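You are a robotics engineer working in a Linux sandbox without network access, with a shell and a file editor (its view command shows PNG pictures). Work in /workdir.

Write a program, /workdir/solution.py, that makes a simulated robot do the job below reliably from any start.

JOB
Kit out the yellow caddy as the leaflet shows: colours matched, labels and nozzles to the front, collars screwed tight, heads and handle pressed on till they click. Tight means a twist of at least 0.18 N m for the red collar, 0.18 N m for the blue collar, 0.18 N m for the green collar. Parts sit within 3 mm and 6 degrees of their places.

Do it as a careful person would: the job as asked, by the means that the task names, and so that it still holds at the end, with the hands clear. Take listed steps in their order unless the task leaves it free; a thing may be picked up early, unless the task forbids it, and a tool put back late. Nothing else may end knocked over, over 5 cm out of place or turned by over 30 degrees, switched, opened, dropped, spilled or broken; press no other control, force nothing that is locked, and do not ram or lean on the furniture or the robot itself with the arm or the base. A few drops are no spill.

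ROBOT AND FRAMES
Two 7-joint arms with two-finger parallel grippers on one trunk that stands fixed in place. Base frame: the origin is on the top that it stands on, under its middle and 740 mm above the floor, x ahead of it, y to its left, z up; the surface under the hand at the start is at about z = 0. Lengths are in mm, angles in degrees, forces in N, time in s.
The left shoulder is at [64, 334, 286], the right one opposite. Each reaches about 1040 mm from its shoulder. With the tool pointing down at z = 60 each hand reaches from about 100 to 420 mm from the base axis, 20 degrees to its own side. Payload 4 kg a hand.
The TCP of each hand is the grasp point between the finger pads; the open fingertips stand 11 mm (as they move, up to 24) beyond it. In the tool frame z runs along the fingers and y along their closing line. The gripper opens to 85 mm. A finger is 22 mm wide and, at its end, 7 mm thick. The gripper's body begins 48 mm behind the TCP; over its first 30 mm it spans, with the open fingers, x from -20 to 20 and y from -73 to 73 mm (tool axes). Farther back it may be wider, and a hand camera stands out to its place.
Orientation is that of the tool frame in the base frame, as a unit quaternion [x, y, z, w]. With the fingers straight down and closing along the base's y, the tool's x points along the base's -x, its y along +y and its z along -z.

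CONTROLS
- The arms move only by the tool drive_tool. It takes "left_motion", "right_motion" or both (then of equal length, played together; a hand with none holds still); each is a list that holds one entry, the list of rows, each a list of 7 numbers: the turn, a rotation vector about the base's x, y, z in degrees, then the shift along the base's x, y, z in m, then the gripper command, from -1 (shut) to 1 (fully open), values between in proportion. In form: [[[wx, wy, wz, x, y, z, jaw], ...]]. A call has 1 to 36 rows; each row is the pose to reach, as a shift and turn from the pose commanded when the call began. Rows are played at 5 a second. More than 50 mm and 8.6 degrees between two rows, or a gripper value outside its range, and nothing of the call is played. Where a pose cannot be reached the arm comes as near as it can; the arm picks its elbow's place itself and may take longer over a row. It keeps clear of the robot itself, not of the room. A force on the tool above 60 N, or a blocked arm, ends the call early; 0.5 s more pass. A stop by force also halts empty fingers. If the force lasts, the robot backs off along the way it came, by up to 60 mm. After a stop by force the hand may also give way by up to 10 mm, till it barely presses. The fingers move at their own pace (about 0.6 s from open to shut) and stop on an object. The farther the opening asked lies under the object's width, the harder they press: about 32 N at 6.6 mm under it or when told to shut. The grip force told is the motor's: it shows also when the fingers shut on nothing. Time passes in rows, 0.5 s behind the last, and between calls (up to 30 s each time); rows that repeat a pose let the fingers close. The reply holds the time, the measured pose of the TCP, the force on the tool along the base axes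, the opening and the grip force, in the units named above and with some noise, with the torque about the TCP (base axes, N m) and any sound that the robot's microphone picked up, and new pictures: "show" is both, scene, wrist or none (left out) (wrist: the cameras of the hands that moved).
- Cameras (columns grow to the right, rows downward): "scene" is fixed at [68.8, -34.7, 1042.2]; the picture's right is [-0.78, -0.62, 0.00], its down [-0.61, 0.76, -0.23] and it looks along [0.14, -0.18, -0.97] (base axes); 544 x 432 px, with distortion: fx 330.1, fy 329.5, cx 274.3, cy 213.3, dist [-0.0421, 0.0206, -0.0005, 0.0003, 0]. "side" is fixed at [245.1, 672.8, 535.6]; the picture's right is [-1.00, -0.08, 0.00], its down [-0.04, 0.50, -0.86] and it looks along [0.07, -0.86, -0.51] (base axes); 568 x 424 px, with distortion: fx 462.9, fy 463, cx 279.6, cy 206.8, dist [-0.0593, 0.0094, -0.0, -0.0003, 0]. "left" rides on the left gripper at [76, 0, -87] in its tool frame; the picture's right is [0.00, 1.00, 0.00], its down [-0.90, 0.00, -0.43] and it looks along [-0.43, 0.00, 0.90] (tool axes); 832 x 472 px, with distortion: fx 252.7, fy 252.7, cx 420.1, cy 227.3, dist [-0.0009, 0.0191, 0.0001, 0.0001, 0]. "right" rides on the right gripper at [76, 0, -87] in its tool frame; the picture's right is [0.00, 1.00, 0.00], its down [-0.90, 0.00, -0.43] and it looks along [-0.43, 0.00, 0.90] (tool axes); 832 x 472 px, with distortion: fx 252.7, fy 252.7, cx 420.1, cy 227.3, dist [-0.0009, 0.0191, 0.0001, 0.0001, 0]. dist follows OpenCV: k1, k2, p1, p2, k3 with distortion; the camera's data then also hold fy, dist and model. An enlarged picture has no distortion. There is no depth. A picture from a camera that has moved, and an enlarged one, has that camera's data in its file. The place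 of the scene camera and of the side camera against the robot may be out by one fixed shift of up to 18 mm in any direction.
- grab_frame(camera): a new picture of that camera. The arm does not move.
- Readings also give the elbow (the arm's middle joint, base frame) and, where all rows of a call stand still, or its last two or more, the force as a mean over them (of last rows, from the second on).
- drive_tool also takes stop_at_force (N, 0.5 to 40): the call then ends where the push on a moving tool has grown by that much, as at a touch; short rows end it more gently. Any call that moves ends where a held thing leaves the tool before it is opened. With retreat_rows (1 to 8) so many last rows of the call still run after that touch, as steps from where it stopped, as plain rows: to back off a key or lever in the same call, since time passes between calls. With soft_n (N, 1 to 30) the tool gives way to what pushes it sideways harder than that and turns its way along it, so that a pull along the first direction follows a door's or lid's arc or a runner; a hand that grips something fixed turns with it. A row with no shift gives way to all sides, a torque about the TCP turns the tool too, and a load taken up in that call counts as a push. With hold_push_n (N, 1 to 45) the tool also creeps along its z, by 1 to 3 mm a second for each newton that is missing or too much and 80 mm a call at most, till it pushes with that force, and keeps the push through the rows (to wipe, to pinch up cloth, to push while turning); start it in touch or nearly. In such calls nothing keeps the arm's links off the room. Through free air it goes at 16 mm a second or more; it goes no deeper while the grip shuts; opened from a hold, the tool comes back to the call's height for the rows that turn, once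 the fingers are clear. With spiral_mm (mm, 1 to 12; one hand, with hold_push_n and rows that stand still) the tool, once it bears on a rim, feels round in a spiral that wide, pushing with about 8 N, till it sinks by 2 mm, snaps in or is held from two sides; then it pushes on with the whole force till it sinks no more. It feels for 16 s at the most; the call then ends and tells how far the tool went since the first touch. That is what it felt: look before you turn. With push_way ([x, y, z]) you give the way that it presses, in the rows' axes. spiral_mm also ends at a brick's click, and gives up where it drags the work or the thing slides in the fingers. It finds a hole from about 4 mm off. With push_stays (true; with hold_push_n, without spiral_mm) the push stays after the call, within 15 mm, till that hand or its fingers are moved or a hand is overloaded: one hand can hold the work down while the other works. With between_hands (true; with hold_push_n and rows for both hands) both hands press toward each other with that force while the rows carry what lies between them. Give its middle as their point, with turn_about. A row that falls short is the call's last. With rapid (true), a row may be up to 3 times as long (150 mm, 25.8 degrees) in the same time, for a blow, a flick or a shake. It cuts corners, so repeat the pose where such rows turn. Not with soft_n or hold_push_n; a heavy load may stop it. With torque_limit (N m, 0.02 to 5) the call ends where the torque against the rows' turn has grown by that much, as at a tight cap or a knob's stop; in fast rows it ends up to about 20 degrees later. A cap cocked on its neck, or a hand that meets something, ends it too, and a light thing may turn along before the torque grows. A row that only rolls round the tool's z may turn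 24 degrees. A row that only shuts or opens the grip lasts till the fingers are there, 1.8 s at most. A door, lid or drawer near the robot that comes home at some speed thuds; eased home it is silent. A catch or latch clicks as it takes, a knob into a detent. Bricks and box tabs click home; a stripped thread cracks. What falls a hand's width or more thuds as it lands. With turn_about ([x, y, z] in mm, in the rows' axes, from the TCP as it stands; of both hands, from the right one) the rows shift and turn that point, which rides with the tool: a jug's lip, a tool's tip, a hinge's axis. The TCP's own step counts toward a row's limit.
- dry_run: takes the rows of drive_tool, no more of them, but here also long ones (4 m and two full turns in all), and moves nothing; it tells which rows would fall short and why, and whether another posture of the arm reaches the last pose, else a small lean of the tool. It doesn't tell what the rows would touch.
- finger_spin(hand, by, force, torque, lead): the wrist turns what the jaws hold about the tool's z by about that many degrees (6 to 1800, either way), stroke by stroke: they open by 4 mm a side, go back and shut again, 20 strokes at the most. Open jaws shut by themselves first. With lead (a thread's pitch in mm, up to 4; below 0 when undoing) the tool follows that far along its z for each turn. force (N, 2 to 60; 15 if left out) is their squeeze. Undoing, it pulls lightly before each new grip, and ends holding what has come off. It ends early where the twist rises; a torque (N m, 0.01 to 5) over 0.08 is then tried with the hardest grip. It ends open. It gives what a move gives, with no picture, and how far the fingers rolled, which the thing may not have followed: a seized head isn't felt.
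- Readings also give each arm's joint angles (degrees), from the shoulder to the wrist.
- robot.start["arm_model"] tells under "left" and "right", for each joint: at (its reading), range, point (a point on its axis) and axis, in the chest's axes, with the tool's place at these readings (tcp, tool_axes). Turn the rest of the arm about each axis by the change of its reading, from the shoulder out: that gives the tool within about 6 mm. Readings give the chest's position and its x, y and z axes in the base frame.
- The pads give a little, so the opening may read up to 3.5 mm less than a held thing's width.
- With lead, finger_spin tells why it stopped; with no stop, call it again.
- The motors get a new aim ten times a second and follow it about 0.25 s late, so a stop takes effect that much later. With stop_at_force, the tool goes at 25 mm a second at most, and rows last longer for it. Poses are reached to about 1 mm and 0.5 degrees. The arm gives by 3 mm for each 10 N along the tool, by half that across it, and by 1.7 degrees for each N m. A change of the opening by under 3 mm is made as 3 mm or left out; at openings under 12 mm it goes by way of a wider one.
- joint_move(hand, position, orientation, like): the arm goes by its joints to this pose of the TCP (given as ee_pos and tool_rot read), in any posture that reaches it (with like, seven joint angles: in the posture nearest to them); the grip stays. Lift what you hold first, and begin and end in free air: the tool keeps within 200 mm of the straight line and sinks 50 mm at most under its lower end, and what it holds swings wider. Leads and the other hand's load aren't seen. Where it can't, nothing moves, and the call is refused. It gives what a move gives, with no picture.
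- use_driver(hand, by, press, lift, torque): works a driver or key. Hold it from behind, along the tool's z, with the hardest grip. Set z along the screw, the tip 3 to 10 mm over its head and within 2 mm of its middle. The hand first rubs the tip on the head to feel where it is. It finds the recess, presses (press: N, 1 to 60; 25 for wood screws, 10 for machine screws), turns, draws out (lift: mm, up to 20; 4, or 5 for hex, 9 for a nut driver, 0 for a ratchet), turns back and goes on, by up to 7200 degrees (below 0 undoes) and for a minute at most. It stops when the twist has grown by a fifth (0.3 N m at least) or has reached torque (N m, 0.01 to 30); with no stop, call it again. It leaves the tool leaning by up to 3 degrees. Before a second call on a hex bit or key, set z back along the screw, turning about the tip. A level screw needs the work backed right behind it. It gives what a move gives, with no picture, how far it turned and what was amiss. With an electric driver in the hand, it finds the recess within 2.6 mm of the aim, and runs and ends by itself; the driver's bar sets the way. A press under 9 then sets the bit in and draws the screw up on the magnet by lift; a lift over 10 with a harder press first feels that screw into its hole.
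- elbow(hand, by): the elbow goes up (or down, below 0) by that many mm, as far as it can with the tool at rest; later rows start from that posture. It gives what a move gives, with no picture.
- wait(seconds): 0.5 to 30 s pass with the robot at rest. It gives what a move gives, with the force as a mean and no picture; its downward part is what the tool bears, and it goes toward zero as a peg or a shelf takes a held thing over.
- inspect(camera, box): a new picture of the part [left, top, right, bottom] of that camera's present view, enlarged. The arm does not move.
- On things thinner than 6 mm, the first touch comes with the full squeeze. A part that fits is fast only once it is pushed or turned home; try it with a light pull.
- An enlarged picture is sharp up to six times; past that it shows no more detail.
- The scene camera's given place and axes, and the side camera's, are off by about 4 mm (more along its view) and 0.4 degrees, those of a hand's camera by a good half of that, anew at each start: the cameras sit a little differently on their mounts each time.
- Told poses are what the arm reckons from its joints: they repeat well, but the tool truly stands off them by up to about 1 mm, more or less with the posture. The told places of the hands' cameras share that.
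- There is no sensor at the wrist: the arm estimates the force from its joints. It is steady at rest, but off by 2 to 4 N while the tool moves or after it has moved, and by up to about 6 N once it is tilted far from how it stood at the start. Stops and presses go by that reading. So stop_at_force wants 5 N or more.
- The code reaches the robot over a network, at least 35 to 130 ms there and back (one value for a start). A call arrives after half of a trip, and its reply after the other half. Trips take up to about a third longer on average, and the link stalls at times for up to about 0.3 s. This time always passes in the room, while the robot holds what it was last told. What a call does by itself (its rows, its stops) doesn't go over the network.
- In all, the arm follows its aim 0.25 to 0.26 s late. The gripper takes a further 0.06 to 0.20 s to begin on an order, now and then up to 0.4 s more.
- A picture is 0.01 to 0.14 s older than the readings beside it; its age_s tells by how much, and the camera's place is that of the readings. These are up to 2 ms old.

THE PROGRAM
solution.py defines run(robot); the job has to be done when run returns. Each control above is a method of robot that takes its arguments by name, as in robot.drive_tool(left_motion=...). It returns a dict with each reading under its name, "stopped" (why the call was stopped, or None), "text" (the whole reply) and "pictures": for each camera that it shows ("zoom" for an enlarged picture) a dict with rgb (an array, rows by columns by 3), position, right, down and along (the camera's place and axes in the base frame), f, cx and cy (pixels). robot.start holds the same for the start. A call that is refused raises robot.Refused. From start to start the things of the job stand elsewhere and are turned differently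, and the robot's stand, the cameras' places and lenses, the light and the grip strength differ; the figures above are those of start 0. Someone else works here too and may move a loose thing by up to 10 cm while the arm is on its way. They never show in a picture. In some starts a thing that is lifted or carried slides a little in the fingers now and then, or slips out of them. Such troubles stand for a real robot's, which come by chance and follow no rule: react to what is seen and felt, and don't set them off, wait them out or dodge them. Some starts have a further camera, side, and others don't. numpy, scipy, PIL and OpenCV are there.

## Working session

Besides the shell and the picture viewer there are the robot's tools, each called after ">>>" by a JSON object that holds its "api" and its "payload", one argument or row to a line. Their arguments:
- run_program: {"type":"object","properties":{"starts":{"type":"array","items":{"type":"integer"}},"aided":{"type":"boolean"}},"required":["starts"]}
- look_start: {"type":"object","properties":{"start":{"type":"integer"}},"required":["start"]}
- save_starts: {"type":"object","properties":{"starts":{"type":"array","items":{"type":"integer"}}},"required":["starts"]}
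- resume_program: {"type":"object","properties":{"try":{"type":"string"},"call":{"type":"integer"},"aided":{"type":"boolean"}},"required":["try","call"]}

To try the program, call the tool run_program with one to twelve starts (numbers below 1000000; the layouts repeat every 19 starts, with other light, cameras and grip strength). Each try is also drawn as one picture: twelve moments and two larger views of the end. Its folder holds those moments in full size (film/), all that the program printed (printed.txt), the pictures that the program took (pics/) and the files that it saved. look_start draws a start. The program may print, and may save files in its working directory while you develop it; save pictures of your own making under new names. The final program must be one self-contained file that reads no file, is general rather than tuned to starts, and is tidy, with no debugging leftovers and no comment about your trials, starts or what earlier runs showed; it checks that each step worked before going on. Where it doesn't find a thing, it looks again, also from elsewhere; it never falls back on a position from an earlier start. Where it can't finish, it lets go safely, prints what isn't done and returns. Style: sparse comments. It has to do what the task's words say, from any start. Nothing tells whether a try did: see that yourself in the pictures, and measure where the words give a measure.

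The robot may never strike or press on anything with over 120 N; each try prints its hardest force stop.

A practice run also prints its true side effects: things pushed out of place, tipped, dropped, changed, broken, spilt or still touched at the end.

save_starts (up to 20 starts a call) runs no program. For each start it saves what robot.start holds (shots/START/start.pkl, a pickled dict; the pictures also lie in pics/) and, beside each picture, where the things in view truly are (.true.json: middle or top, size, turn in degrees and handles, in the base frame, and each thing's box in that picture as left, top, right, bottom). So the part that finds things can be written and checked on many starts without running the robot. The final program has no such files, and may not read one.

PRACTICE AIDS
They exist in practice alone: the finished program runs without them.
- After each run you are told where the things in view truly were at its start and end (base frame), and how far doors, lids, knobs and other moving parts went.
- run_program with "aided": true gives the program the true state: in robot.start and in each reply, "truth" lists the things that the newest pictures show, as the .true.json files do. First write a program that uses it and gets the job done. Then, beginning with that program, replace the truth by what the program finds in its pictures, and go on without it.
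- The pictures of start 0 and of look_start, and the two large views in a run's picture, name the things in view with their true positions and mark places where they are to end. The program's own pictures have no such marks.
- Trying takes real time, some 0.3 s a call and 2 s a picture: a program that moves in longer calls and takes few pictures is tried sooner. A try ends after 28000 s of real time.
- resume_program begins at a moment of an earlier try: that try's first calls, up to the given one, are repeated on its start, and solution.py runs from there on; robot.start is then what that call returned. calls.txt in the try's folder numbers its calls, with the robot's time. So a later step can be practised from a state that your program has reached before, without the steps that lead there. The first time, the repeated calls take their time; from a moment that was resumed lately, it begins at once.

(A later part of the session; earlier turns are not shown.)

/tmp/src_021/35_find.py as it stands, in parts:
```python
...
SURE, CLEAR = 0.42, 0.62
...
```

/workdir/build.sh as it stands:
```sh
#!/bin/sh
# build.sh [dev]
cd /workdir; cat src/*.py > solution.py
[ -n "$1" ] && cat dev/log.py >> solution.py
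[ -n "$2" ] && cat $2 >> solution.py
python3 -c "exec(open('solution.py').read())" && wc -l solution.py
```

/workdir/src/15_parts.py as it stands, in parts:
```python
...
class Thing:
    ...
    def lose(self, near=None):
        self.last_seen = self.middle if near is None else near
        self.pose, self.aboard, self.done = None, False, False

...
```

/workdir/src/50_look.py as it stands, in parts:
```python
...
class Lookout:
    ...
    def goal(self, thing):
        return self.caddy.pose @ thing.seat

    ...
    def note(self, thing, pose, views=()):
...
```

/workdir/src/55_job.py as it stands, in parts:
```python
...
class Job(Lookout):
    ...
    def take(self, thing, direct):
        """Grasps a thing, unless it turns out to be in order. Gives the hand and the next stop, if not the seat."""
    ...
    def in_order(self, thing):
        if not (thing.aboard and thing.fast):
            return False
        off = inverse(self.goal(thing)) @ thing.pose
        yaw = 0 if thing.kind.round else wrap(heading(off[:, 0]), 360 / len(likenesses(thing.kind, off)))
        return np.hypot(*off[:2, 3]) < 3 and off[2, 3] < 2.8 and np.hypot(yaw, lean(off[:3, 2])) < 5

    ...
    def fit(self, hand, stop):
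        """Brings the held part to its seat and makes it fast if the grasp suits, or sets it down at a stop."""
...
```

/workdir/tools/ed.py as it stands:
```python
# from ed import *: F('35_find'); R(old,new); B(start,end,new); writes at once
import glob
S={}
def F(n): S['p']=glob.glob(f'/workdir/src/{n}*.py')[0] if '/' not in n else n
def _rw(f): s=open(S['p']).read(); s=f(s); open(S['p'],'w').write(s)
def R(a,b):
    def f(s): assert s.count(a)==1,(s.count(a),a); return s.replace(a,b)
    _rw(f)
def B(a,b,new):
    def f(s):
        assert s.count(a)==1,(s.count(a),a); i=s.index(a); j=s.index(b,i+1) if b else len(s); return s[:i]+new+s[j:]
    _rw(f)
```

```bash
cd /workdir && sed -n '/^class Thing/,$p' src/15_parts.py; grep -n "class Thing" src/*.py; cat src/35_find.py
```

```text
class Thing:
    """One part. seat is its place in the caddy's frame, base the part that takes it, pose None where unknown."""

    def __init__(self, name, kind, colour, pose=None, seat=None, base=None):
        self.name, self.kind, self.colour, self.pose = name, kind, colour, pose
        self.seat, self.base = seat, base
        self.aboard = self.done = False
        self.fast = kind not in (COLLAR, HEAD, HANDLE)
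        self.last_seen, self.label_votes = None, np.zeros(4)
        self.sightings, self.mirages, self.tried, self.stops = [], [], [], []

    def lose(self, near=None):
        self.last_seen = self.middle if near is None else near
        self.pose, self.aboard, self.done = None, False, False

    def moved(self, pose):
        return Thing(self.name, self.kind, self.colour, pose)

    @property
    def middle(self):
        return apply(self.pose, self.kind.mesh.middle)

    @property
    def hull(self):
        return apply(self.pose, self.kind.hull)

    def distances(self, points, overhangs=True):
        return distances(apply(inverse(self.pose), points), self.kind.solids, overhangs)

    def hides(self, eye, points):
        rays, middle = points - eye, self.middle - eye
        part = np.clip(rays @ middle / np.einsum("ij,ij->i", rays, rays), 0, 1)
        hidden = np.linalg.norm(part[:, None] * rays - middle, axis=1) < self.kind.mesh.radius
        if hidden.any():
            back = inverse(self.pose)
            hidden[hidden] = self.kind.mesh.hides(apply(back, eye), apply(back, points[hidden]))
        return hidden


def tilted(thing, angle=15):
    return thing.pose is None or lean(thing.pose[:3, 2]) > angle


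# ---------------------------------------------------------------- the gripper

LENS = shift(76, 0, -87) @ turn(EY, -25.5) @ turn(EZ, 90)
WIDEST = 85.0


def fingertip(width):
    """How far the fingertips stand beyond the TCP."""
    return np.sqrt(57.15 ** 2 - (width / 2 - 5) ** 2) - 32.2


def knuckles(width):
    """The (y, z) ends of a finger's inner and outer link."""
    half, tip = width / 2, fingertip(width)
    return np.array([[(12.7, -76), (half + 7.8, tip - 44)], [(55 + width / 11, -63 - width / 3.5), (half + 25, tip - 50)]])


def finger_pads(width):
    tip = fingertip(width)
    outline = [(-11, tip - 37.5), (11, tip - 37.5), (11, tip - 3), (8, tip), (-8, tip), (-11, tip - 3)]
    return [apply(turn(EZ, 90), slab(outline, 3.3)) + [0, side * (width / 2 + 3.3), 0] for side in (-1, 1)]


def gripper_outline(width):
    """Corner points of convex pieces that cover the gripper as its own camera sees it."""
    half, tip = width / 2, fingertip(width)
    square = np.array([(-1, -1), (-1, 1), (1, 1), (1, -1)])
    sections = [(9, [(half + 7, tip - 5), (half + 14.5, tip - 5), (half + 14.5, tip - 44), (half + 7, tip - 44)]),
                (14, [(half + 5, tip - 36), (half + 16, tip - 36), (half + 30, tip - 46), (half + 5, tip - 60)]),
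                (15, [(0, -47), (24, -47), (44, -80), (0, -110)])]
    sections += [(x, (link[:, None] + 6 * square).reshape(-1, 2)) for x, link in zip((20, 16), knuckles(width))]
    return [np.array([(x, side * y, z) for y, z in outline for x in (-hx, hx)])
            for hx, outline in sections for side in (-1, 1)] + [p.reshape(-1, 3) for p in finger_pads(width)]


def gripper_balls(width):
    """Balls (x, y, z, radius) that fill the gripper and the wrist; the first 24 are the pads."""
    half, tip = width / 2, fingertip(width)
    finger = [(x, half + 3.8, tip - z, 3.8) for x in (-7.2, 0, 7.2) for z in (3.8, 13, 23, 33)]
    finger += [(x, half + 9, tip - z, 5) for x in (-3.5, 3.5) for z in (11, 22, 33)]
    inner, outer = knuckles(width)
    finger += [(x, *(inner[0] + t * (inner[1] - inner[0])), 7) for x in (-12, 0, 12) for t in (0.5, 0.75, 1)]
    finger += [(x, *(outer[0] + t * (outer[1] - outer[0])), 8) for x in (-7, 7) for t in (0, 0.33, 0.67, 1)]
    finger += [(0, 9, -61, 14), (0, 24, -80, 20), (56, 30, -153, 22), (-45, 7, -93, 16), (-45, 7, -109, 16)]
    balls = [(x, side * y, z, r) for x, y, z, r in finger for side in (-1, 1)]
    balls += [(82, 0, -99, 22), (54, 0, -114, 10), (56, 0, -153, 22)]
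    return np.array(balls + [(0, 0, -z, 41) for z in (128, 165, 200, 235, 270)] + [(0, 0, -310, 55)])
src/15_parts.py:156:class Thing:


# ---------------------------------------------------------------- finding things

SLIDING = np.array([8, 8, 0.01, 0.01, 0.01, 12])
FREE = np.array([8, 8, 5, 12, 12, 12])
FAINT, SURE, CLEAR = 0.35, 0.42, 0.62


def probe(thing, view, screens, reach):
    mesh = thing.kind.mesh
    if not view.framed(thing.hull).any():
        return None
    points, ways = mesh.edges(apply(inverse(thing.pose), view.eye), np.sqrt(mesh.radius) / 3.5)
    points = apply(thing.pose, points)
    seen = view.shows(points, screens)
    return Probes(view, points[seen], ways[seen] @ thing.pose[:3, :3].T, reach) if seen.sum() > 12 else None


def probe_pads(view, reach):
    points, ways = Mesh(*finger_pads(view.width)).edges(apply(inverse(view.tool), view.eye), 1.0)
    points = apply(view.tool, points)
    return Probes(view, points, ways @ view.tool[:3, :3].T, reach) if view.framed(points).all() else None


def solve(rows, sofar, width):
    """The step, in standard deviations, that lays the probed edges on the pictures' edges."""
    step = np.zeros(len(sofar))
    for _ in range(6):
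        matrix, pull = np.eye(len(step)), -(sofar + step)
        for probes, jacobian in rows:
            miss, weight = probes.pull(jacobian @ step, width)
            weight = weight / (4 * (0.25 + (0.3 * probes.scale) ** 2))
            matrix = matrix + jacobian.T @ (jacobian * weight[:, None])
            pull = pull + jacobian.T @ (weight * miss)
        step += np.linalg.solve(matrix, pull)
    return step


def fitted(thing, views, screens, play=SLIDING, frame=None, widths=(4, 2, 1, 0.6)):
    """The thing, moved by about play at most (along and round frame's axes) to match the pictures."""
    frame = shift(*thing.middle) if frame is None else frame
    inside, sofar = inverse(frame) @ thing.pose, np.zeros(6)
    for width in widths:
        found = filter(None, (probe(thing, view, screens, 3 * width) for view in views))
        sofar += solve([(probes, probes.jacobian(frame) * play) for probes in found], sofar, width)
        thing = thing.moved(frame @ nudged(np.eye(4), sofar * play) @ inside)
    if thing.kind.round:
        thing.pose = thing.pose @ turn(EZ, -(sofar * play)[3:] @ inside[:3, 2])
    return thing


def edge_support(thing, views, screens, ways=np.eye(3)):
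    """The share of the thing's edges that show. Each counts by how much it moves when the thing goes those ways."""
    shown, total = 0.0, 3.0 * len(ways)
    for probes in filter(None, (probe(thing, view, screens, 2) for view in views)):
        counts = np.linalg.norm(probes.slope @ ways.T, axis=1) / np.linalg.norm(probes.slope, axis=1)
        shown, total = shown + counts @ probes.pull(0 * counts, 0.85)[1], total + counts.sum()
    return shown / total


def tint(thing, views, screens, patch):
    """How much of a patch on a thing is seen in the thing's colour, and how much is seen at all."""
    spots, normals = apply(thing.pose, patch[:, :3]), patch[:, 3:] @ thing.pose[:3, :3].T
    coloured = seen = 0.0
    for view in views:
        facing = np.einsum("ij,ij->i", unit(view.eye - spots), normals) - 0.15
        keep = facing > 0
        keep[keep] = view.shows(spots[keep], [thing, *screens])
        if keep.any():
            coloured += facing[keep] @ view.at(view.mask(thing.colour), spots[keep]) / 255 / len(spots)
            seen += facing[keep].sum() / len(spots)
    return coloured, seen


def label_vote(pose, view, screens):
    """Above zero where a label's dark title shows on the -y side of a bottle, below zero where that side is blank."""
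    title, paper = apply(pose, LABEL_TITLE), apply(pose, LABEL_TITLE - 15 * EZ)
    seen = view.shows(title, screens) & view.shows(paper, screens)
    weight = seen.mean() * ramp(unit(title[0] - view.eye) @ pose[:3, 1], 0.14, 0.3)
    if weight < 0.1:
        return 0.0
    contrast = (view.at(view.tones, paper[seen]).mean(0) - view.at(view.tones, title[seen]).mean(0)).max() / 1000
    return weight * (2 * ramp(contrast, 0.03, 0.15) - 1)


def support(thing, views, screens, known=True, ways=np.eye(3)):
    """How well the pictures bear out that the thing is at its pose, from 0 to 1."""
    coloured, seen = tint(thing, views, screens, thing.kind.tinted)
    stained, bare = tint(thing, views, screens, thing.kind.plain)
    fit = (coloured + 0.003) / (seen + 0.004) - stained / (bare + 0.05)
    # Shade and reflections spoil the colours of these parts, so they count for little once the part is known.
    least = 0.9 if known and thing.kind in (CADDY, BOTTLE, TUBE, HANDLE) else 0
    colour = max(ramp(fit / thing.kind.purity, 0.15, 0.75), least)
    return colour * edge_support(thing, views, screens, ways) / thing.kind.contrast


class Votes:
    """Level slices over a part of the bench that tell how often each point is seen in a colour."""
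    CELL = 4.0

    def __init__(self, views, colour, known, low, high):
        self.low, self.shape = low, tuple(((high - low) / self.CELL).astype(int))
        self.slices, self.warps, self.weights, self.layers, self.toward = {}, {}, {}, [], []
        grid = np.dstack([*(np.indices(self.shape) * self.CELL + low[:, None, None]), np.full(self.shape, 70)])
        for eye, group in itertools.groupby(views, lambda view: tuple(view.eye.round(-1))):
            self.layers.append([(view, self.layer(view, colour, known)) for view in group])
            self.toward.append(unit(np.float32(eye - grid)))

    @staticmethod
    def layer(view, colour, known):
        """Where the colour is seen, and where it could be. Known things are blanked out."""
        alike, parts = view.clear * np.uint8(255), view.clear * np.uint8(255)
        for thing in known:
            shady = colour not in HUES and thing.colour in HUES and thing.kind.grips
            image = alike if thing.colour == colour or shady else parts
            if (image is alike or thing.kind.grips) and view.framed(thing.hull).any():
                for quad in np.clip(view.project(apply(thing.pose, thing.kind.mesh.quads)), -9000, 9000):
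                    cv2.fillConvexPoly(image, quad.astype(np.int32), 0)
        mask = cv2.dilate(view.mask(colour), None)
        return blur(np.minimum(np.dstack([mask, np.maximum(mask, parts)]), cv2.erode(alike, None, iterations=3)[..., None]), 2)

    def warp(self, view, layer, level):
        lens = np.c_[EX * view.f, EY * view.f, [*view.centre, 1]] @ view.pose[:3, :3].T
        plane = np.c_[EY * self.CELL, EX * self.CELL, [*self.low, level * self.CELL] - view.eye]
        return cv2.split(cv2.warpPerspective(layer, lens @ plane, self.shape[::-1], flags=cv2.WARP_INVERSE_MAP))

    def at(self, level, normal):
        if level not in self.warps:
            self.warps[level] = np.array([np.max([self.warp(*pair, level) for pair in group], axis=0) for group in self.layers])
        if normal not in self.weights:
            self.weights[normal] = np.maximum(np.array(self.toward) @ unit(np.float32(normal)) - 0.15, 0)
        if (level, normal) not in self.slices:
            coloured, seen = np.einsum("vcij,vij->cij", self.warps[level], self.weights[normal])
            self.slices[level, normal] = np.uint8(255 * (coloured + 2) / (seen + 10))
        return self.slices[level, normal]

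    def scores(self, pose, patch):
        """For each cell, the mean vote of a patch when its pose is shifted there."""
        cells = np.round(apply(pose, patch[::3, :3]) / self.CELL).astype(int)
        normals = np.round(1.3 * patch[::3, 3:] @ pose[:3, :3].T)
        pad = np.abs(cells[:, :2]).max(initial=1)
        total = np.zeros(np.add(self.shape, 2 * pad), np.uint16)
        shown = normals[:, 2] >= 0
        for (i, j, level), normal in zip(cells[shown], normals[shown]):
            total[pad - i:pad - i + self.shape[0], pad - j:pad - j + self.shape[1]] += self.at(level, tuple(normal))
        return total[pad:-pad, pad:-pad] / np.float32(255 * max(shown.sum(), 1))

    def guesses(self, kind, rest, places):
        """The likeliest poses of a part in one of its rests, at so many places, with their scores."""
        period = 360 / kind.turns if abs(rest[2, 2]) > 0.999 else 360
        poses = [turn(EZ, yaw) @ rest for yaw in kind.angles if yaw < period]
        poses = [shift(*-apply(pose, kind.tinted[:, :3].mean(0))[:2]) @ pose for pose in poses]
        scores = np.array([self.scores(pose, kind.tinted) - 0.7 * self.scores(pose, kind.plain) for pose in poses])
        best = scores.max(0)
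        peaks = np.argwhere((best == ndimage.maximum_filter(best, 9)) & (best > max(0.12 if len(kind.plain) else 0.21, 0.4 * best.max())))
        for i, j in sorted(peaks, key=lambda peak: -best[tuple(peak)])[:places]:
            corner = np.maximum([i - 4, j - 4], 0)
            window = scores[:, corner[0]:i + 5, corner[1]:j + 5]
            by_turn = window.max((1, 2))
            by_turn *= by_turn == ndimage.maximum_filter1d(by_turn, 1 + len(poses) // 8 * 2, mode="wrap")
            for k in np.argsort(-by_turn)[:min(1 + len(poses) // 12, np.count_nonzero(by_turn), 3)]:
                cell = corner + np.unravel_index(window[k].argmax(), window[k].shape)
                yield by_turn[k], shift(*(self.low + cell * self.CELL)) @ poses[k]


def neighbours(thing):
    """Poses round a match, in case it has settled on the wrong edges."""
    frame = upright(*apply(thing.pose, thing.kind.tinted[:, :3].mean(0)), heading(thing.pose[:, 1]))
    steps = [shift(*10 * turn(EZ, a)[:2, 0]) for a in range(0, 360, 90)] + [turn(EZ, a) for a in (22, -22, 180)]
    return [thing.moved(frame @ step @ inverse(frame) @ thing.pose) for step in steps]


def first(pairs, count):
    return sorted(pairs, key=lambda pair: -pair[0])[:count]


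def best_match(thing, guesses, views, screens, odds):
    """Fits each guess as it rests, and the best ones also tilted. Gives the support times the odds, and the thing."""
    def tried(guess, play, widths, count=12):
        shown = [(view.shows(guess.hull).mean() * view.scale(guess.middle), view) for view in views]
        shown = [view for size, view in first(shown, count) if size > 0]
        match = fitted(guess, shown, screens, play, widths=widths)
        return support(match, shown, screens, known=False) * odds(match.pose) * (0.83 if play is FREE else 1), match

    rough = first([tried(thing.moved(pose), SLIDING, (4, 1.5), 5) for pose in guesses], 3)
    if rough and 0.15 < rough[0][0] < CLEAR:
        rough += [tried(near, SLIDING, (4, 1.5), 5) for near in neighbours(rough[0][1])]
    rough = [match for score, match in first(rough, 3) if score > 0.7 * first(rough, 1)[0][0]]
    fine = [tried(match, SLIDING, (2, 1, 0.6)) for match in rough]
    fine += [tried(match, FREE, (5, 3, 2, 1, 0.6)) for match in rough if thing.kind.grips]
    return first([(0.0, thing), *fine], 1)[0]


def search(thing, views, others, odds, low, high):
    """Matches for a thing in an area: first as it rests on a level, then as it may lean on something."""
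    kind = thing.kind
    votes = Votes(views, "slender" if kind is TUBE else thing.colour, others, low, high)
    rounds = [itertools.product(kind.rests, (0, RACK_TOP, RIMS) if kind.grips else (0,))]
    if kind.grips and len(votes.layers) > 1:
        rounds.append(itertools.product(kind.slants, (0, RACK_TOP)))
    for rests in rounds:
        found, guesses = [pair for rest, floor in rests for pair in votes.guesses(kind, shift(z=floor) @ rest, 6)], []
        for _, pose in first([(score * odds(pose), pose) for score, pose in found], 100):
            if all(max(gap(pose, other)) > 13 for other in guesses):
                guesses.append(pose)
        yield best_match(thing, guesses[:24], views, others, odds)


def calibrate(cameras, things):
    """Fits the cameras' mounts and the things' poses together. cameras: lists of one camera's views."""
    play = np.r_[np.tile(SLIDING, len(things)), np.tile([2, 2, 3, 0.3, 0.3, 0.3], len(cameras))]
    before = [difference(np.eye(4), inverse(views[0].told) @ views[0].pose) for views in cameras]
    sofar = np.r_[np.zeros(6 * len(things)), *before] / play
    poses = [thing.pose for thing in things]
    for width in (5, 3, 2, 1.3, 0.8, 0.5):
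        rows = []
        for number, views in enumerate(cameras, len(things)):
            for view in views:
                found = [probe(thing, view, things[:k] + things[k + 1:], 3 * width) for k, thing in enumerate(things)]
                for k, probes in enumerate([*found, probe_pads(view, 3 * width)]):
                    if probes:
                        jacobian = np.zeros((len(probes.points), len(sofar) // 6, 6))
                        jacobian[:, number] = -probes.jacobian(view.pose)
                        if k < len(things):
                            jacobian[:, k] = probes.jacobian(shift(*things[k].pose[:3, 3]))
                        rows.append((probes, jacobian.reshape(-1, len(sofar)) * play))
        sofar += solve(rows, sofar, width)
        steps = (sofar * play).reshape(-1, 6)
        for thing, pose, step in zip(things, poses, steps):
            thing.pose = nudged(pose, step)
        mounts = [nudged(np.eye(4), step) for step in steps[len(things):]]
        for views, mount in zip(cameras, mounts):
            for view in views:
                view.pose = view.told @ mount
    return mounts
```

```bash
cd /workdir && ls runs | tail -40 | tr '\n' ' '; cat tools/sups.py; python3 tools/sups.py runs/016* runs/019* runs/021* | head -50; df -h /workdir | tail -1
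```

```text
012_start20 012_start21 012_start22 012_start23 012_start24 012_start26 012_start27 012_start30 012_start31 012_start34 012_start35 013_start3 014_start0 014_start15 014_start3 014_start5 015_start38 015_start41 015_start43 015_start53 016_start38 016_start42 016_start43 016_start53 017_start53 018_start53 019_start39 019_start40 019_start44 019_start46 019_start52 019_start54 020_start52 021_start45 021_start46 021_start47 021_start48 021_start50 021_start51 022_start3 # sups.py RUNS : lowest supports per function and kind
import sys,re,collections,numpy as np
D=collections.defaultdict(list)
for run in sys.argv[1:]:
    for l in open(run+'/log.txt'):
        w=l.split(); m=re.search(r'(bottle|tube|collar|head|brush|pumice|handle|caddy|tray).*sup (\S+)',l)
        if m and w[2] in('inspect','confirm','check_hold','spot') and 'lost' not in l and 'False' not in l: D[w[2],m[1]].append((float(m[2]),run.split('start')[-1]+':'+w[0]))
for k in sorted(D):
    v=sorted(D[k]); print(*k,len(v),'med %.2f'%np.median([x[0] for x in v]),*['%.2f@%s'%x for x in v[:3]])
check_hold bottle 56 med 0.87 0.68@46:123 0.68@46:153 0.69@46:190
check_hold brush 11 med 0.80 0.66@45:484 0.76@40:382 0.76@42:405
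check_hold collar 38 med 0.82 0.53@52:234 0.57@39:254 0.66@48:236
check_hold handle 16 med 0.65 0.62@40:432 0.63@40:443 0.64@40:435
check_hold head 47 med 0.73 0.62@45:331 0.63@44:357 0.63@44:382
check_hold pumice 15 med 0.80 0.76@40:405 0.76@48:687 0.77@53:445
check_hold tube 37 med 0.61 0.53@52:165 0.54@42:192 0.54@47:168
confirm bottle 133 med 0.77 0.59@50:686 0.66@44:104 0.67@46:206
confirm brush 13 med 0.82 0.72@45:473 0.77@48:606 0.78@40:374
confirm caddy 420 med 0.69 0.46@39:409 0.48@39:123 0.51@39:533
confirm collar 78 med 0.85 0.62@45:322 0.65@50:818 0.67@50:848
confirm handle 10 med 0.57 0.47@44:452 0.48@42:448 0.51@43:471
confirm head 75 med 0.82 0.67@50:1119 0.72@50:1012 0.72@50:1148
confirm pumice 28 med 0.74 0.49@48:648 0.56@48:648 0.59@48:653
confirm tube 116 med 0.65 0.41@50:250 0.42@50:259 0.42@50:639
inspect bottle 88 med 0.77 0.64@39:123 0.65@43:148 0.66@39:123
inspect brush 11 med 0.81 0.77@40:392 0.78@53:476 0.79@43:461
inspect collar 54 med 0.88 0.80@54:238 0.83@40:283 0.84@43:247
inspect handle 20 med 0.80 0.70@40:486 0.71@52:487 0.72@48:785
inspect head 81 med 0.79 0.63@39:409 0.63@39:409 0.63@39:409
inspect pumice 14 med 0.76 0.67@40:414 0.71@42:388 0.71@43:435
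inspect tube 37 med 0.58 0.44@47:292 0.50@40:138 0.52@52:194
spot bottle 61 med 0.65 0.43@51:396 0.50@54:36 0.53@40:36
spot brush 19 med 0.69 0.54@51:274 0.58@54:36 0.63@38:36
spot caddy 17 med 0.52 0.46@40:36 0.48@46:37 0.48@53:36
spot collar 51 med 0.67 0.51@54:36 0.55@50:803 0.55@54:36
spot handle 77 med 0.67 0.45@45:655 0.45@45:737 0.46@45:511
spot head 72 med 0.70 0.53@38:36 0.57@48:458 0.57@54:36
spot pumice 21 med 0.65 0.44@48:636 0.52@54:36 0.56@48:37
spot tray 16 med 0.57 0.50@38:36 0.52@54:36 0.53@48:37
spot tube 59 med 0.59 0.44@47:217 0.45@50:318 0.45@50:533
/dev/vda        252G  7.0G   75G   9% /
```

```bash
cd /workdir && PYTHONPATH=tools python3 - <<'E'
from ed import *
F('55')
R("""            self.fit(*self.take(thing, False))
""","""            hand, stop = self.take(thing, False)
            if hand:
                self.fit(hand, stop)
""")
R("""                    thing.done = self.in_order(thing)

    def put_down""","""                    thing.done = self.in_order(thing)
                else:
                    thing.lose()

    def put_down""")
R("""        if score >= SURE:
            self.note(thing, match.pose, views)
        return score >= SURE""","""        if score >= FAINT:
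            self.note(thing, match.pose, views)
        return score >= FAINT""")
F('50')
R("""        if near is not None and thing.seat is not None:
""","""        if thing.base and thing.last_seen is not None and np.hypot(*thing.last_seen[:2] - self.goal(thing)[:2, 3]) < 60:
""")
E
./build.sh dev
```

```text
1921 solution.py
```

>>> {"api": "run_program", "payload": {
  "starts": [55,56,57,58,59,60],
  "aided": true
}}

```text
start 55: the program ran to its end; ended at 3010 s after 2025 calls; force stops 0; side effects: none; picture: runs/023_start55/film.png
truly, at the start (base frame, mm): cleaning caddy middle [288.0, 58.0, 29.0], turned -92.0 degrees; red-banded sprayer bottle middle [370.0, 307.0, 70.0], turned -85.0 degrees; dip tube middle [354.0, -201.0, 88.0], turned -113.0 degrees; blue-banded sprayer bottle middle [439.0, 191.0, 70.0], turned 10.0 degrees; dip tube middle [328.0, -260.0, 88.0], turned -113.0 degrees; green-banded sprayer bottle middle [252.0, 445.0, 70.0], turned 103.0 degrees; dip tube middle [303.0, -318.0, 88.0], turned -113.0 degrees; scrubbing brush middle [426.0, -5.0, 59.0], turned -21.0 degrees; pumice block middle [138.0, 115.0, 38.0], turned -102.0 degrees; red collar middle [193.0, -201.0, 19.0], turned -113.0 degrees; red trigger head middle [233.0, -288.0, 46.0], turned -113.0 degrees; blue collar middle [167.0, -259.0, 19.0], turned -113.0 degrees; blue trigger head middle [285.0, -171.0, 46.0], turned -113.0 degrees; green collar middle [218.0, -142.0, 19.0], turned -113.0 degrees; green trigger head middle [259.0, -229.0, 46.0], turned -114.0 degrees; caddy handle middle [374.0, -312.0, 125.0], turned -113.0 degrees
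truly, at the end (base frame, mm): cleaning caddy middle [288.0, 58.0, 29.0], turned -92.0 degrees; red-banded sprayer bottle middle [254.0, 152.0, 82.0], turned -92.0 degrees; dip tube middle [253.0, 151.0, 103.0], turned -79.0 degrees; blue-banded sprayer bottle middle [250.0, 59.0, 82.0], turned -92.0 degrees; dip tube middle [246.0, -33.0, 103.0], turned -157.0 degrees; green-banded sprayer bottle middle [246.0, -33.0, 82.0], turned -93.0 degrees; dip tube middle [249.0, 59.0, 103.0], turned -40.0 degrees; scrubbing brush middle [333.0, 149.0, 71.0], turned 2.0 degrees; pumice block middle [327.0, -35.0, 50.0], turned 88.0 degrees; red collar middle [254.0, 152.0, 146.0], turned -118.0 degrees; red trigger head middle [243.0, 151.0, 169.0], turned -92.0 degrees; blue collar middle [250.0, 59.0, 146.0], turned -94.0 degrees; blue trigger head middle [240.0, 59.0, 169.0], turned -92.0 degrees; green collar middle [246.0, -33.0, 146.0], turned -69.0 degrees; green trigger head middle [236.0, -32.0, 170.0], turned -91.0 degrees; caddy handle middle [330.0, 57.0, 129.0], turned 87.0 degrees
582: Setback: the blue dip tube could not be taken
955: Setback: the blue dip tube could not be taken
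1495: Setback: the red head could not be lined up
1617: Setback: the left hand fell short
1716: Setback: the red head does not go in
1749: Setback: the red head does not go in
2025: The caddy is kitted out.

start 56: the program ran to its end; ended at 7533 s after 5317 calls; force stops 0; side effects: none; picture: runs/023_start56/film.png
truly, at the start (base frame, mm): cleaning caddy middle [283.0, -27.0, 29.0], turned -87.0 degrees; red-banded sprayer bottle middle [170.0, 216.0, 70.0], turned -93.0 degrees; dip tube middle [336.0, -228.0, 88.0], turned -87.0 degrees; blue-banded sprayer bottle middle [412.0, 122.0, 70.0], turned -77.0 degrees; dip tube middle [339.0, -292.0, 88.0], turned -87.0 degrees; green-banded sprayer bottle middle [443.0, -57.0, 70.0], turned -85.0 degrees; dip tube middle [342.0, -355.0, 88.0], turned -87.0 degrees; scrubbing brush middle [188.0, 357.0, 59.0], turned 59.0 degrees; pumice block middle [310.0, 255.0, 38.0], turned -146.0 degrees; red collar middle [191.0, -299.0, 19.0], turned -87.0 degrees; red trigger head middle [266.0, -359.0, 46.0], turned -87.0 degrees; blue collar middle [176.0, -366.0, 19.0], turned 5.0 degrees; blue trigger head middle [260.0, -231.0, 46.0], turned -87.0 degrees; green collar middle [188.0, -235.0, 19.0], turned -87.0 degrees; green trigger head middle [263.0, -295.0, 46.0], turned -87.0 degrees; caddy handle middle [403.0, -319.0, 125.0], turned -87.0 degrees
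truly, at the end (base frame, mm): cleaning caddy middle [283.0, -27.0, 29.0], turned -87.0 degrees; red-banded sprayer bottle middle [241.0, 63.0, 82.0], turned -88.0 degrees; dip tube middle [241.0, 63.0, 103.0], turned 7.0 degrees; blue-banded sprayer bottle middle [246.0, -29.0, 82.0], turned -87.0 degrees; dip tube middle [339.0, -285.0, 88.0], turned -87.0 degrees; green-banded sprayer bottle middle [249.0, -121.0, 82.0], turned -87.0 degrees; dip tube middle [250.0, -121.0, 103.0], turned -45.0 degrees; scrubbing brush middle [188.0, 357.0, 59.0], turned 59.0 degrees; pumice block middle [310.0, 255.0, 38.0], turned -146.0 degrees; red collar middle [191.0, -295.0, 19.0], turned -86.0 degrees; red trigger head middle [267.0, -354.0, 46.0], turned -87.0 degrees; blue collar middle [178.0, -363.0, 19.0], turned 6.0 degrees; blue trigger head middle [259.0, -227.0, 46.0], turned -86.0 degrees; green collar middle [187.0, -232.0, 19.0], turned -86.0 degrees; green trigger head middle [263.0, -291.0, 46.0], turned -87.0 degrees; caddy handle middle [403.0, -312.0, 125.0], turned -87.0 degrees
510: Setback: the blue dip tube could not be taken
725: Setback: the green dip tube could not be taken
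1088: Setback: the blue dip tube could not be taken
1431: Setback: the green dip tube could not be taken
1846: Setback: the blue dip tube could not be taken
2220: Setback: the green dip tube could not be taken
2633: Setback: the blue dip tube could not be taken
3474: Setback: the blue dip tube is nowhere to be seen
3919: Setback: the blue dip tube is nowhere to be seen
4276: Setback: the blue dip tube is nowhere to be seen
4603: Setback: the blue dip tube is nowhere to be seen
4931: Setback: the blue dip tube is nowhere to be seen
5307: Setback: the blue dip tube is nowhere to be seen
5317: Not done: blue dip tube, red collar, blue collar, green collar, red head, blue head, green head, brush, pumice block, handle

start 57: the program ran to its end; ended at 5238 s after 3286 calls; force stops 0; side effects: none; picture: runs/023_start57/film.png
truly, at the start (base frame, mm): cleaning caddy middle [288.0, -56.0, 29.0], turned -88.0 degrees; red-banded sprayer bottle middle [264.0, 165.0, 70.0], turned 107.0 degrees; dip tube middle [286.0, -316.0, 88.0], turned -59.0 degrees; blue-banded sprayer bottle middle [442.0, -36.0, 70.0], turned 81.0 degrees; dip tube middle [319.0, -371.0, 88.0], turned -59.0 degrees; green-banded sprayer bottle middle [128.0, 49.0, 70.0], turned 128.0 degrees; dip tube middle [352.0, -426.0, 88.0], turned -59.0 degrees; scrubbing brush middle [118.0, 258.0, 59.0], turned 175.0 degrees; pumice block middle [343.0, 179.0, 38.0], turned 169.0 degrees; red collar middle [192.0, -446.0, 19.0], turned -59.0 degrees; red trigger head middle [287.0, -464.0, 46.0], turned -59.0 degrees; blue collar middle [224.0, -501.0, 19.0], turned -59.0 degrees; blue trigger head middle [221.0, -354.0, 46.0], turned -59.0 degrees; green collar middle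 [159.0, -391.0, 19.0], turned -59.0 degrees; green trigger head middle [233.0, -398.0, 20.0], turned -104.0 degrees; caddy handle middle [389.0, -364.0, 125.0], turned -59.0 degrees
truly, at the end (base frame, mm): cleaning caddy middle [288.0, -56.0, 29.0], turned -88.0 degrees; red-banded sprayer bottle middle [247.0, 35.0, 82.0], turned -88.0 degrees; dip tube middle [247.0, 35.0, 103.0], turned -141.0 degrees; blue-banded sprayer bottle middle [250.0, -58.0, 82.0], turned -88.0 degrees; dip tube middle [251.0, -57.0, 103.0], turned -2.0 degrees; green-banded sprayer bottle middle [254.0, -150.0, 82.0], turned -87.0 degrees; dip tube middle [352.0, -414.0, 88.0], turned -55.0 degrees; scrubbing brush middle [118.0, 258.0, 59.0], turned 175.0 degrees; pumice block middle [343.0, 179.0, 38.0], turned 169.0 degrees; red collar middle [194.0, -443.0, 19.0], turned -57.0 degrees; red trigger head middle [289.0, -455.0, 46.0], turned -57.0 degrees; blue collar middle [229.0, -496.0, 19.0], turned -57.0 degrees; blue trigger head middle [219.0, -349.0, 46.0], turned -57.0 degrees; green collar middle [159.0, -389.0, 19.0], turned -57.0 degrees; green trigger head middle [233.0, -393.0, 20.0], turned -102.0 degrees; caddy handle middle [386.0, -352.0, 125.0], turned -57.0 degrees
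720: Setback: the green dip tube is nowhere to be seen
1130: Setback: the green dip tube is nowhere to be seen
1489: Setback: the green dip tube is nowhere to be seen
1745: Setback: the green dip tube is nowhere to be seen
1988: Setback: the green dip tube is nowhere to be seen
2241: Setback: the green dip tube is nowhere to be seen
2497: Setback: the green dip tube is nowhere to be seen
2738: Setback: the green dip tube is nowhere to be seen
2985: Setback: the green dip tube is nowhere to be seen
3276: Setback: the green dip tube is nowhere to be seen
3286: Not done: green dip tube, red collar, blue collar, green collar, red head, blue head, green head, brush, pumice block, handle

start 58: the program ran to its end; ended at 1204 s after 749 calls; force stops 0; side effects: none; picture: runs/023_start58/film.png
truly, at the start (base frame, mm): cleaning caddy middle [324.0, 146.0, 29.0], turned -84.0 degrees; red-banded sprayer bottle middle [169.0, 123.0, 70.0], turned 115.0 degrees; dip tube middle [386.0, -108.0, 88.0], turned -99.0 degrees; blue-banded sprayer bottle middle [469.0, 68.0, 70.0], turned -30.0 degrees; dip tube middle [377.0, -171.0, 88.0], turned -99.0 degrees; green-banded sprayer bottle middle [467.0, 257.0, 70.0], turned -135.0 degrees; dip tube middle [367.0, -234.0, 88.0], turned -99.0 degrees; scrubbing brush middle [406.0, 413.0, 59.0], turned -27.0 degrees; pumice block middle [150.0, 361.0, 38.0], turned -65.0 degrees; red collar middle [214.0, -137.0, 19.0], turned -27.0 degrees; red trigger head middle [292.0, -223.0, 46.0], turned -99.0 degrees; blue collar middle [221.0, -212.0, 19.0], turned -99.0 degrees; blue trigger head middle [312.0, -96.0, 46.0], turned -99.0 degrees; green collar middle [229.0, -67.0, 19.0], turned -24.0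 degrees; green trigger head middle [302.0, -160.0, 46.0], turned -99.0 degrees; caddy handle middle [435.0, -210.0, 125.0], turned -99.0 degrees
truly, at the end (base frame, mm): cleaning caddy middle [324.0, 146.0, 29.0], turned -84.0 degrees; red-banded sprayer bottle middle [278.0, 235.0, 82.0], turned -83.0 degrees; dip tube middle [295.0, 51.0, 103.0], turned -96.0 degrees; blue-banded sprayer bottle middle [285.0, 143.0, 82.0], turned -84.0 degrees; dip tube middle [286.0, 144.0, 103.0], turned -54.0 degrees; green-banded sprayer bottle middle [294.0, 51.0, 82.0], turned -83.0 degrees; dip tube middle [278.0, 235.0, 103.0], turned -95.0 degrees; scrubbing brush middle [357.0, 243.0, 71.0], turned 5.0 degrees; pumice block middle [375.0, 60.0, 50.0], turned -84.0 degrees; red collar middle [278.0, 235.0, 146.0], turned 59.0 degrees; red trigger head middle [268.0, 234.0, 170.0], turned -85.0 degrees; blue collar middle [285.0, 143.0, 147.0], turned -100.0 degrees; blue trigger head middle [275.0, 143.0, 171.0], turned -85.0 degrees; green collar middle [294.0, 51.0, 146.0], turned -36.0 degrees; green trigger head middle [285.0, 50.0, 170.0], turned -84.0 degrees; caddy handle middle [366.0, 150.0, 129.0], turned 96.0 degrees
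749: The caddy is kitted out.

start 59: the program ran to its end; ended at 6119 s after 4158 calls; force stops 0; side effects: none; picture: runs/023_start59/film.png
truly, at the start (base frame, mm): cleaning caddy middle [321.0, -85.0, 29.0], turned -86.0 degrees; red-banded sprayer bottle middle [351.0, 121.0, 70.0], turned 143.0 degrees; dip tube middle [377.0, -323.0, 88.0], turned -108.0 degrees; blue-banded sprayer bottle middle [164.0, -16.0, 70.0], turned -44.0 degrees; dip tube middle [358.0, -384.0, 88.0], turned -108.0 degrees; green-banded sprayer bottle middle [254.0, 169.0, 70.0], turned 32.0 degrees; dip tube middle [338.0, -445.0, 88.0], turned -108.0 degrees; scrubbing brush middle [362.0, 228.0, 59.0], turned -166.0 degrees; pumice block middle [420.0, 303.0, 38.0], turned 159.0 degrees; red collar middle [196.0, -341.0, 19.0], turned -153.0 degrees; red trigger head middle [266.0, -422.0, 46.0], turned -108.0 degrees; blue collar middle [171.0, -411.0, 18.0], turned 105.0 degrees; blue trigger head middle [305.0, -300.0, 46.0], turned -108.0 degrees; green collar middle [223.0, -272.0, 19.0], turned 131.0 degrees; green trigger head middle [286.0, -361.0, 46.0], turned -108.0 degrees; caddy handle middle [408.0, -432.0, 125.0], turned -108.0 degrees
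truly, at the end (base frame, mm): cleaning caddy middle [321.0, -85.0, 29.0], turned -86.0 degrees; red-banded sprayer bottle middle [278.0, 4.0, 82.0], turned -86.0 degrees; dip tube middle [278.0, 5.0, 103.0], turned -48.0 degrees; blue-banded sprayer bottle middle [284.0, -88.0, 82.0], turned -86.0 degrees; dip tube middle [290.0, -178.0, 103.0], turned -56.0 degrees; green-banded sprayer bottle middle [291.0, -179.0, 82.0], turned -85.0 degrees; dip tube middle [334.0, -452.0, 88.0], turned -110.0 degrees; scrubbing brush middle [362.0, 228.0, 59.0], turned -166.0 degrees; pumice block middle [420.0, 303.0, 38.0], turned 159.0 degrees; red collar middle [197.0, -342.0, 19.0], turned -155.0 degrees; red trigger head middle [264.0, -426.0, 46.0], turned -110.0 degrees; blue collar middle [166.0, -412.0, 17.0], turned 102.0 degrees; blue trigger head middle [308.0, -307.0, 46.0], turned -110.0 degrees; green collar middle [226.0, -274.0, 19.0], turned 129.0 degrees; green trigger head middle [286.0, -366.0, 46.0], turned -110.0 degrees; caddy handle middle [406.0, -442.0, 125.0], turned -110.0 degrees
584: Setback: the blue dip tube could not be taken
861: Setback: the blue dip tube could not be taken
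1439: Setback: the blue dip tube is nowhere to be seen
2039: Setback: the blue dip tube is nowhere to be seen
2338: Setback: the blue dip tube is nowhere to be seen
2759: Setback: the blue dip tube is nowhere to be seen
3059: Setback: the blue dip tube is nowhere to be seen
3480: Setback: the blue dip tube is nowhere to be seen
3747: Setback: the blue dip tube is nowhere to be seen
4147: Setback: the blue dip tube is nowhere to be seen
4158: Not done: blue dip tube, red collar, blue collar, green collar, red head, blue head, green head, brush, pumice block, handle

start 60: the program ran to its end; ended at 10770 s after 6523 calls; force stops 0; side effects: none; picture: runs/023_start60/film.png
truly, at the start (base frame, mm): cleaning caddy middle [317.0, -81.0, 29.0], turned -88.0 degrees; red-banded sprayer bottle middle [394.0, 154.0, 70.0], turned 65.0 degrees; dip tube middle [332.0, -299.0, 88.0], turned -94.0 degrees; blue-banded sprayer bottle middle [156.0, 260.0, 70.0], turned 56.0 degrees; dip tube middle [327.0, -362.0, 88.0], turned -94.0 degrees; green-banded sprayer bottle middle [457.0, 18.0, 70.0], turned -56.0 degrees; dip tube middle [322.0, -426.0, 88.0], turned -94.0 degrees; scrubbing brush middle [443.0, 241.0, 59.0], turned 144.0 degrees; pumice block middle [292.0, 160.0, 38.0], turned 125.0 degrees; red collar middle [159.0, -352.0, 19.0], turned -128.0 degrees; red trigger head middle [247.0, -421.0, 46.0], turned -94.0 degrees; blue collar middle [175.0, -416.0, 19.0], turned -94.0 degrees; blue trigger head middle [256.0, -293.0, 46.0], turned -94.0 degrees; green collar middle [184.0, -288.0, 19.0], turned -94.0 degrees; green trigger head middle [252.0, -357.0, 46.0], turned -94.0 degrees; caddy handle middle [388.0, -397.0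, 125.0], turned -94.0 degrees
truly, at the end (base frame, mm): cleaning caddy middle [317.0, -81.0, 29.0], turned -88.0 degrees; red-banded sprayer bottle middle [276.0, 9.0, 82.0], turned -88.0 degrees; dip tube middle [276.0, 10.0, 103.0], turned -37.0 degrees; blue-banded sprayer bottle middle [280.0, -82.0, 82.0], turned -89.0 degrees; dip tube middle [282.0, -174.0, 103.0], turned -54.0 degrees; green-banded sprayer bottle middle [283.0, -174.0, 82.0], turned -89.0 degrees; dip tube middle [280.0, -83.0, 103.0], turned -32.0 degrees; scrubbing brush middle [356.0, 12.0, 71.0], turned 117.0 degrees; pumice block middle [362.0, -171.0, 50.0], turned 92.0 degrees; red collar middle [276.0, 9.0, 146.0], turned -167.0 degrees; red trigger head middle [266.0, 10.0, 170.0], turned -88.0 degrees; blue collar middle [280.0, -82.0, 146.0], turned -118.0 degrees; blue trigger head middle [270.0, -83.0, 169.0], turned -89.0 degrees; green collar middle [283.0, -174.0, 146.0], turned -34.0 degrees; green trigger head middle [273.0, -175.0, 169.0], turned -88.0 degrees; caddy handle middle [395.0, -391.0, 125.0], turned -93.0 degrees
53: Setback: the green bottle slipped out
556: Setback: the green dip tube could not be taken
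1025: Setback: the green dip tube is nowhere to be seen
1483: Setback: the green dip tube is nowhere to be seen
1819: Setback: the green dip tube is nowhere to be seen
2322: Setback: the green dip tube is nowhere to be seen
2618: Setback: the green dip tube is nowhere to be seen
2942: Setback: the green dip tube is nowhere to be seen
3371: Setback: the green dip tube is nowhere to be seen
3999: Setback: the green head slipped out
4283: Setback: the handle slipped out
4520: Setback: the handle is nowhere to be seen
4765: Setback: the handle is nowhere to be seen
5010: Setback: the handle is nowhere to be seen
5272: Setback: the handle is nowhere to be seen
5522: Setback: the handle is nowhere to be seen
5772: Setback: the handle is nowhere to be seen
6019: Setback: the handle is nowhere to be seen
6262: Setback: the handle is nowhere to be seen
6513: Setback: the handle is nowhere to be seen
6523: Not done: handle
```

```bash
cd /workdir; cat tools/lg.sh; grep -n "tube" runs/023_start56/log.txt | cut -c1-190 | head -60
```

```text
#!/bin/sh
# lg.sh run from to [grep -v pattern]
grep -v -E "${4:-route|glance False|confirm caddy True|swing}" /workdir/runs/$1/log.txt | sed 's/  */ /g; s/stopped in row//; s/drive_tool//; s/\[ /[/g; s/(tilt 0) //; s/stop_at_force/feel/' | awk -v a=$2 -v b=$3 '$1>=a && $1<=b' | cut -d' ' -f2,4- | cut -c1-200
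15:  36    38   spot red dip tube True at [ 335.9 -227.5   88.8] yaw -87 lean 0.0 ERR [-0.1  0.5  0.8] -0.0 (tilt 0) sup 0.64
16:  36    38   spot blue dip tube True at [ 338.9 -291.4   88.8] yaw -65 lean 0.0 ERR [-0.1  0.6  0.8] 0.0 (tilt 0) sup 0.62
17:  36    38   spot green dip tube True at [ 341.8 -355.2   88.8] yaw -109 lean 0.0 ERR [-0.2 -0.2  0.8] -0.0 (tilt 0) sup 0.59
84: 150   214    transfer red dip tube left (334 -228 167|-167 7) w 12/28 c 0
89: 156   224    confirm red dip tube True at [ 336.2 -227.8   88.8] yaw -2 lean 0.0 ERR [0.2 0.2 0.8] -0.0 (tilt 0) sup 0.66
91: 159   230   take red dip tube w 11.5 q [68.7 48.3  3.3 58.6  5.  72.  99.4]
93: 166   239   check_hold red dip tube at [242.9  62.8 259.3] yaw -162 lean 0.4 ERR [-0.1  0.8  0.3] -0.0 (tilt 0) sup 0.56 [-0.1  0.1 -0.   0.  -0.3 -0. ]
98: 174   252   inspect red dip tube True at [241.7  62.9 103.7] yaw -163 lean 0.1 ERR [ 0.7 -0.1  0.7] -0.0 (tilt 0) sup 0.62
99: 174   252  install ======== red dip tube done=True
100: 174   252    transfer blue dip tube right (343 -291 171|10 15) w 12/28 c 12
106: 196   279    confirm blue dip tube False at [ 338.8 -291.3   88.8] yaw -35 lean 0.0 ERR [-0.2  0.7  0.8] 0.0 (tilt 0) sup 0.27
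111: 211   291    spot blue dip tube True at [ 338.8 -291.4   88.8] yaw -109 lean 0.1 ERR [-0.2  0.6  0.8] -0.0 (tilt 0) sup 0.63 cpu 8
124: 238   330    spot blue dip tube True at [ 338.6 -291.5   88.7] yaw 22 lean 0.0 ERR [-0.4  0.5  0.7] 0.0 (tilt 0) sup 0.67 cpu 9
125: 238   330    transfer blue dip tube right (343 -291 171|7 15) w 12/28 c 12
129: 250   352    confirm blue dip tube False at [ 338.6 -291.5   88.7] yaw 22 lean 0.0 ERR [-0.4  0.5  0.7] 0.0 (tilt 0) sup 0.32
134: 265   365    spot blue dip tube True at [ 338.8 -291.3   88.8] yaw -109 lean 0.1 ERR [-0.2  0.7  0.8] -0.0 (tilt 0) sup 0.61 cpu 8
144: 289   401    spot blue dip tube True at [ 338.6 -291.4   88.7] yaw 22 lean 0.0 ERR [-0.4  0.6  0.7] 0.0 (tilt 0) sup 0.65 cpu 9
145: 289   401    transfer blue dip tube right (343 -291 171|7 15) w 12/28 c 12
149: 301   423    confirm blue dip tube False at [ 338.6 -291.4   88.7] yaw 22 lean 0.0 ERR [-0.4  0.6  0.7] 0.0 (tilt 0) sup 0.00
156: 318   438    spot blue dip tube True at [ 338.8 -291.5   88.8] yaw -109 lean 0.1 ERR [-0.2  0.5  0.8] -0.0 (tilt 0) sup 0.62 cpu 8
168: 344   475    spot blue dip tube True at [ 338.7 -291.5   88.7] yaw -0 lean 0.0 ERR [-0.3  0.5  0.7] -0.0 (tilt 0) sup 0.64 cpu 9
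169: 344   475    transfer blue dip tube right (343 -291 171|0 15) w 12/28 c 12
173: 355   496    confirm blue dip tube False at [ 338.7 -291.5   88.7] yaw -0 lean 0.0 ERR [-0.3  0.5  0.7] -0.0 (tilt 0) sup 0.26
178: 370   508    spot blue dip tube True at [ 338.7 -291.    88.8] yaw -87 lean 0.1 ERR [-0.3  1.   0.8] -0.0 (tilt 0) sup 0.62 cpu 9
188: 416   572    spot blue dip tube True at [ 338.8 -291.4   88.8] yaw -87 lean 0.1 ERR [-0.2  0.6  0.8] -0.0 (tilt 0) sup 0.63 cpu 9
189: 416   572    transfer blue dip tube right (343 -291 171|3 15) w 12/28 c 12
198: 433   598    confirm blue dip tube False at [ 338.8 -291.4   88.8] yaw -87 lean 0.1 ERR [-0.2  0.6  0.8] -0.0 (tilt 0) sup 0.39
204: 449   611    spot blue dip tube True at [ 338.7 -291.1   88.8] yaw 93 lean 0.1 ERR [-0.3  0.9  0.8] -0.0 (tilt 0) sup 0.58 cpu 9
217: 498   680    spot blue dip tube True at [ 338.9 -291.5   88.8] yaw 93 lean 0.1 ERR [-0.1  0.5  0.8] -0.0 (tilt 0) sup 0.70 cpu 9
218: 498   680    transfer blue dip tube right (343 -291 171|3 15) w 12/28 c 12
222: 510   702    confirm blue dip tube False at [ 338.9 -291.5   88.8] yaw 93 lean 0.1 ERR [-0.1  0.5  0.8] -0.0 (tilt 0) sup 0.33
223: 510   702  !! Setback: the blue dip tube could not be taken
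224: 510   702    transfer green dip tube right (346 -355 171|1 15) w 12/28 c 12
226: 514   706    confirm green dip tube False at [ 341.7 -355.1   88.8] yaw -29 lean 0.0 ERR [-0.3 -0.1  0.8] -0.0 (tilt 0) sup 0.35
231: 529   718    spot green dip tube True at [ 339.  -291.    88.7] yaw 12 lean 0.0 ERR [-0.   1.   0.7] -0.0 (tilt 0) sup 0.64 cpu 7
242: 576   782    spot green dip tube True at [ 339.1 -291.3   88.8] yaw -87 lean 0.1 ERR [0.1 0.7 0.8] -0.0 (tilt 0) sup 0.65 cpu 9
243: 576   782    transfer green dip tube right (343 -291 171|3 15) w 12/28 c 12
247: 588   803    confirm green dip tube False at [ 339.1 -291.3   88.8] yaw -87 lean 0.1 ERR [0.1 0.7 0.8] -0.0 (tilt 0) sup 0.34
255: 606   818    spot green dip tube True at [ 338.7 -291.3   88.8] yaw -109 lean 0.1 ERR [-0.3  0.7  0.8] -0.0 (tilt 0) sup 0.60 cpu 8
267: 633   856    spot green dip tube True at [ 338.7 -291.5   88.8] yaw -109 lean 0.1 ERR [-0.3  0.5  0.8] -0.0 (tilt 0) sup 0.61 cpu 10
268: 633   856    transfer green dip tube right (343 -292 171|-4 15) w 12/28 c 12
272: 643   877    confirm green dip tube False at [ 338.7 -291.5   88.8] yaw -109 lean 0.1 ERR [-0.3  0.5  0.8] -0.0 (tilt 0) sup 0.00
277: 658   889    spot green dip tube True at [ 341.5 -354.8   88.7] yaw -180 lean 0.0 ERR [-0.5  0.2  0.7] -0.0 (tilt 0) sup 0.61 cpu 8
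288: 705   955    spot green dip tube True at [ 342.  -355.3   88.7] yaw -22 lean 0.0 ERR [-0.  -0.3  0.7] 0.0 (tilt 0) sup 0.62 cpu 9
289: 705   955    transfer green dip tube right (346 -355 171|8 15) w 12/28 c 12
293: 716   976    confirm green dip tube True at [ 350.4 -363.7   88.7] yaw -22 lean 0.0 ERR [ 8.4 -8.7  0.7] 0.0 (tilt 0) sup 0.61
294: 716   976    transfer green dip tube right (352 -364 167|-7 7) w 12/28 c 0
296: 721   982    confirm green dip tube True at [ 352.9 -348.1   88.7] yaw -22 lean 0.0 ERR [10.9  6.9  0.7] 0.0 (tilt 0) sup 0.58
297: 721   982    transfer green dip tube right (354 -348 167|8 7) w 12/28 c 0
299: 725   986    confirm green dip tube True at [ 348.3 -344.9   88.7] yaw -22 lean 0.0 ERR [ 6.3 10.1  0.7] 0.0 (tilt 0) sup 0.58
300: 725   986  !! Setback: the green dip tube could not be taken
307: 742  1001   spot blue dip tube True at [ 338.7 -291.4   88.8] yaw -109 lean 0.1 ERR [-0.3  0.6  0.8] -0.0 (tilt 0) sup 0.62 cpu 8
317: 766  1036   spot blue dip tube True at [ 338.6 -291.5   88.7] yaw 22 lean 0.0 ERR [-0.4  0.5  0.7] 0.0 (tilt 0) sup 0.64 cpu 9
318: 766  1036    transfer blue dip tube right (343 -291 171|7 15) w 12/28 c 12
322: 778  1059    confirm blue dip tube False at [ 338.6 -291.5   88.7] yaw 22 lean 0.0 ERR [-0.4  0.5  0.7] 0.0 (tilt 0) sup 0.29
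327: 793  1072    spot blue dip tube True at [ 338.9 -291.4   88.7] yaw 6 lean 0.0 ERR [-0.1  0.6  0.7] 0.0 (tilt 0) sup 0.63 cpu 8
336: 816  1107    spot blue dip tube True at [ 338.6 -291.6   88.8] yaw 93 lean 0.1 ERR [-0.4  0.4  0.8] -0.0 (tilt 0) sup 0.61 cpu 9
337: 816  1107    transfer blue dip tube right (343 -291 171|3 15) w 12/28 c 12
341: 828  1129    confirm blue dip tube False at [ 338.6 -291.6   88.8] yaw 93 lean 0.1 ERR [-0.4  0.4  0.8] -0.0 (tilt 0) sup 0.32
348: 845  1144    spot blue dip tube True at [ 338.8 -291.5   88.8] yaw -109 lean 0.1 ERR [-0.2  0.5  0.8] -0.0 (tilt 0) sup 0.59 cpu 8
```

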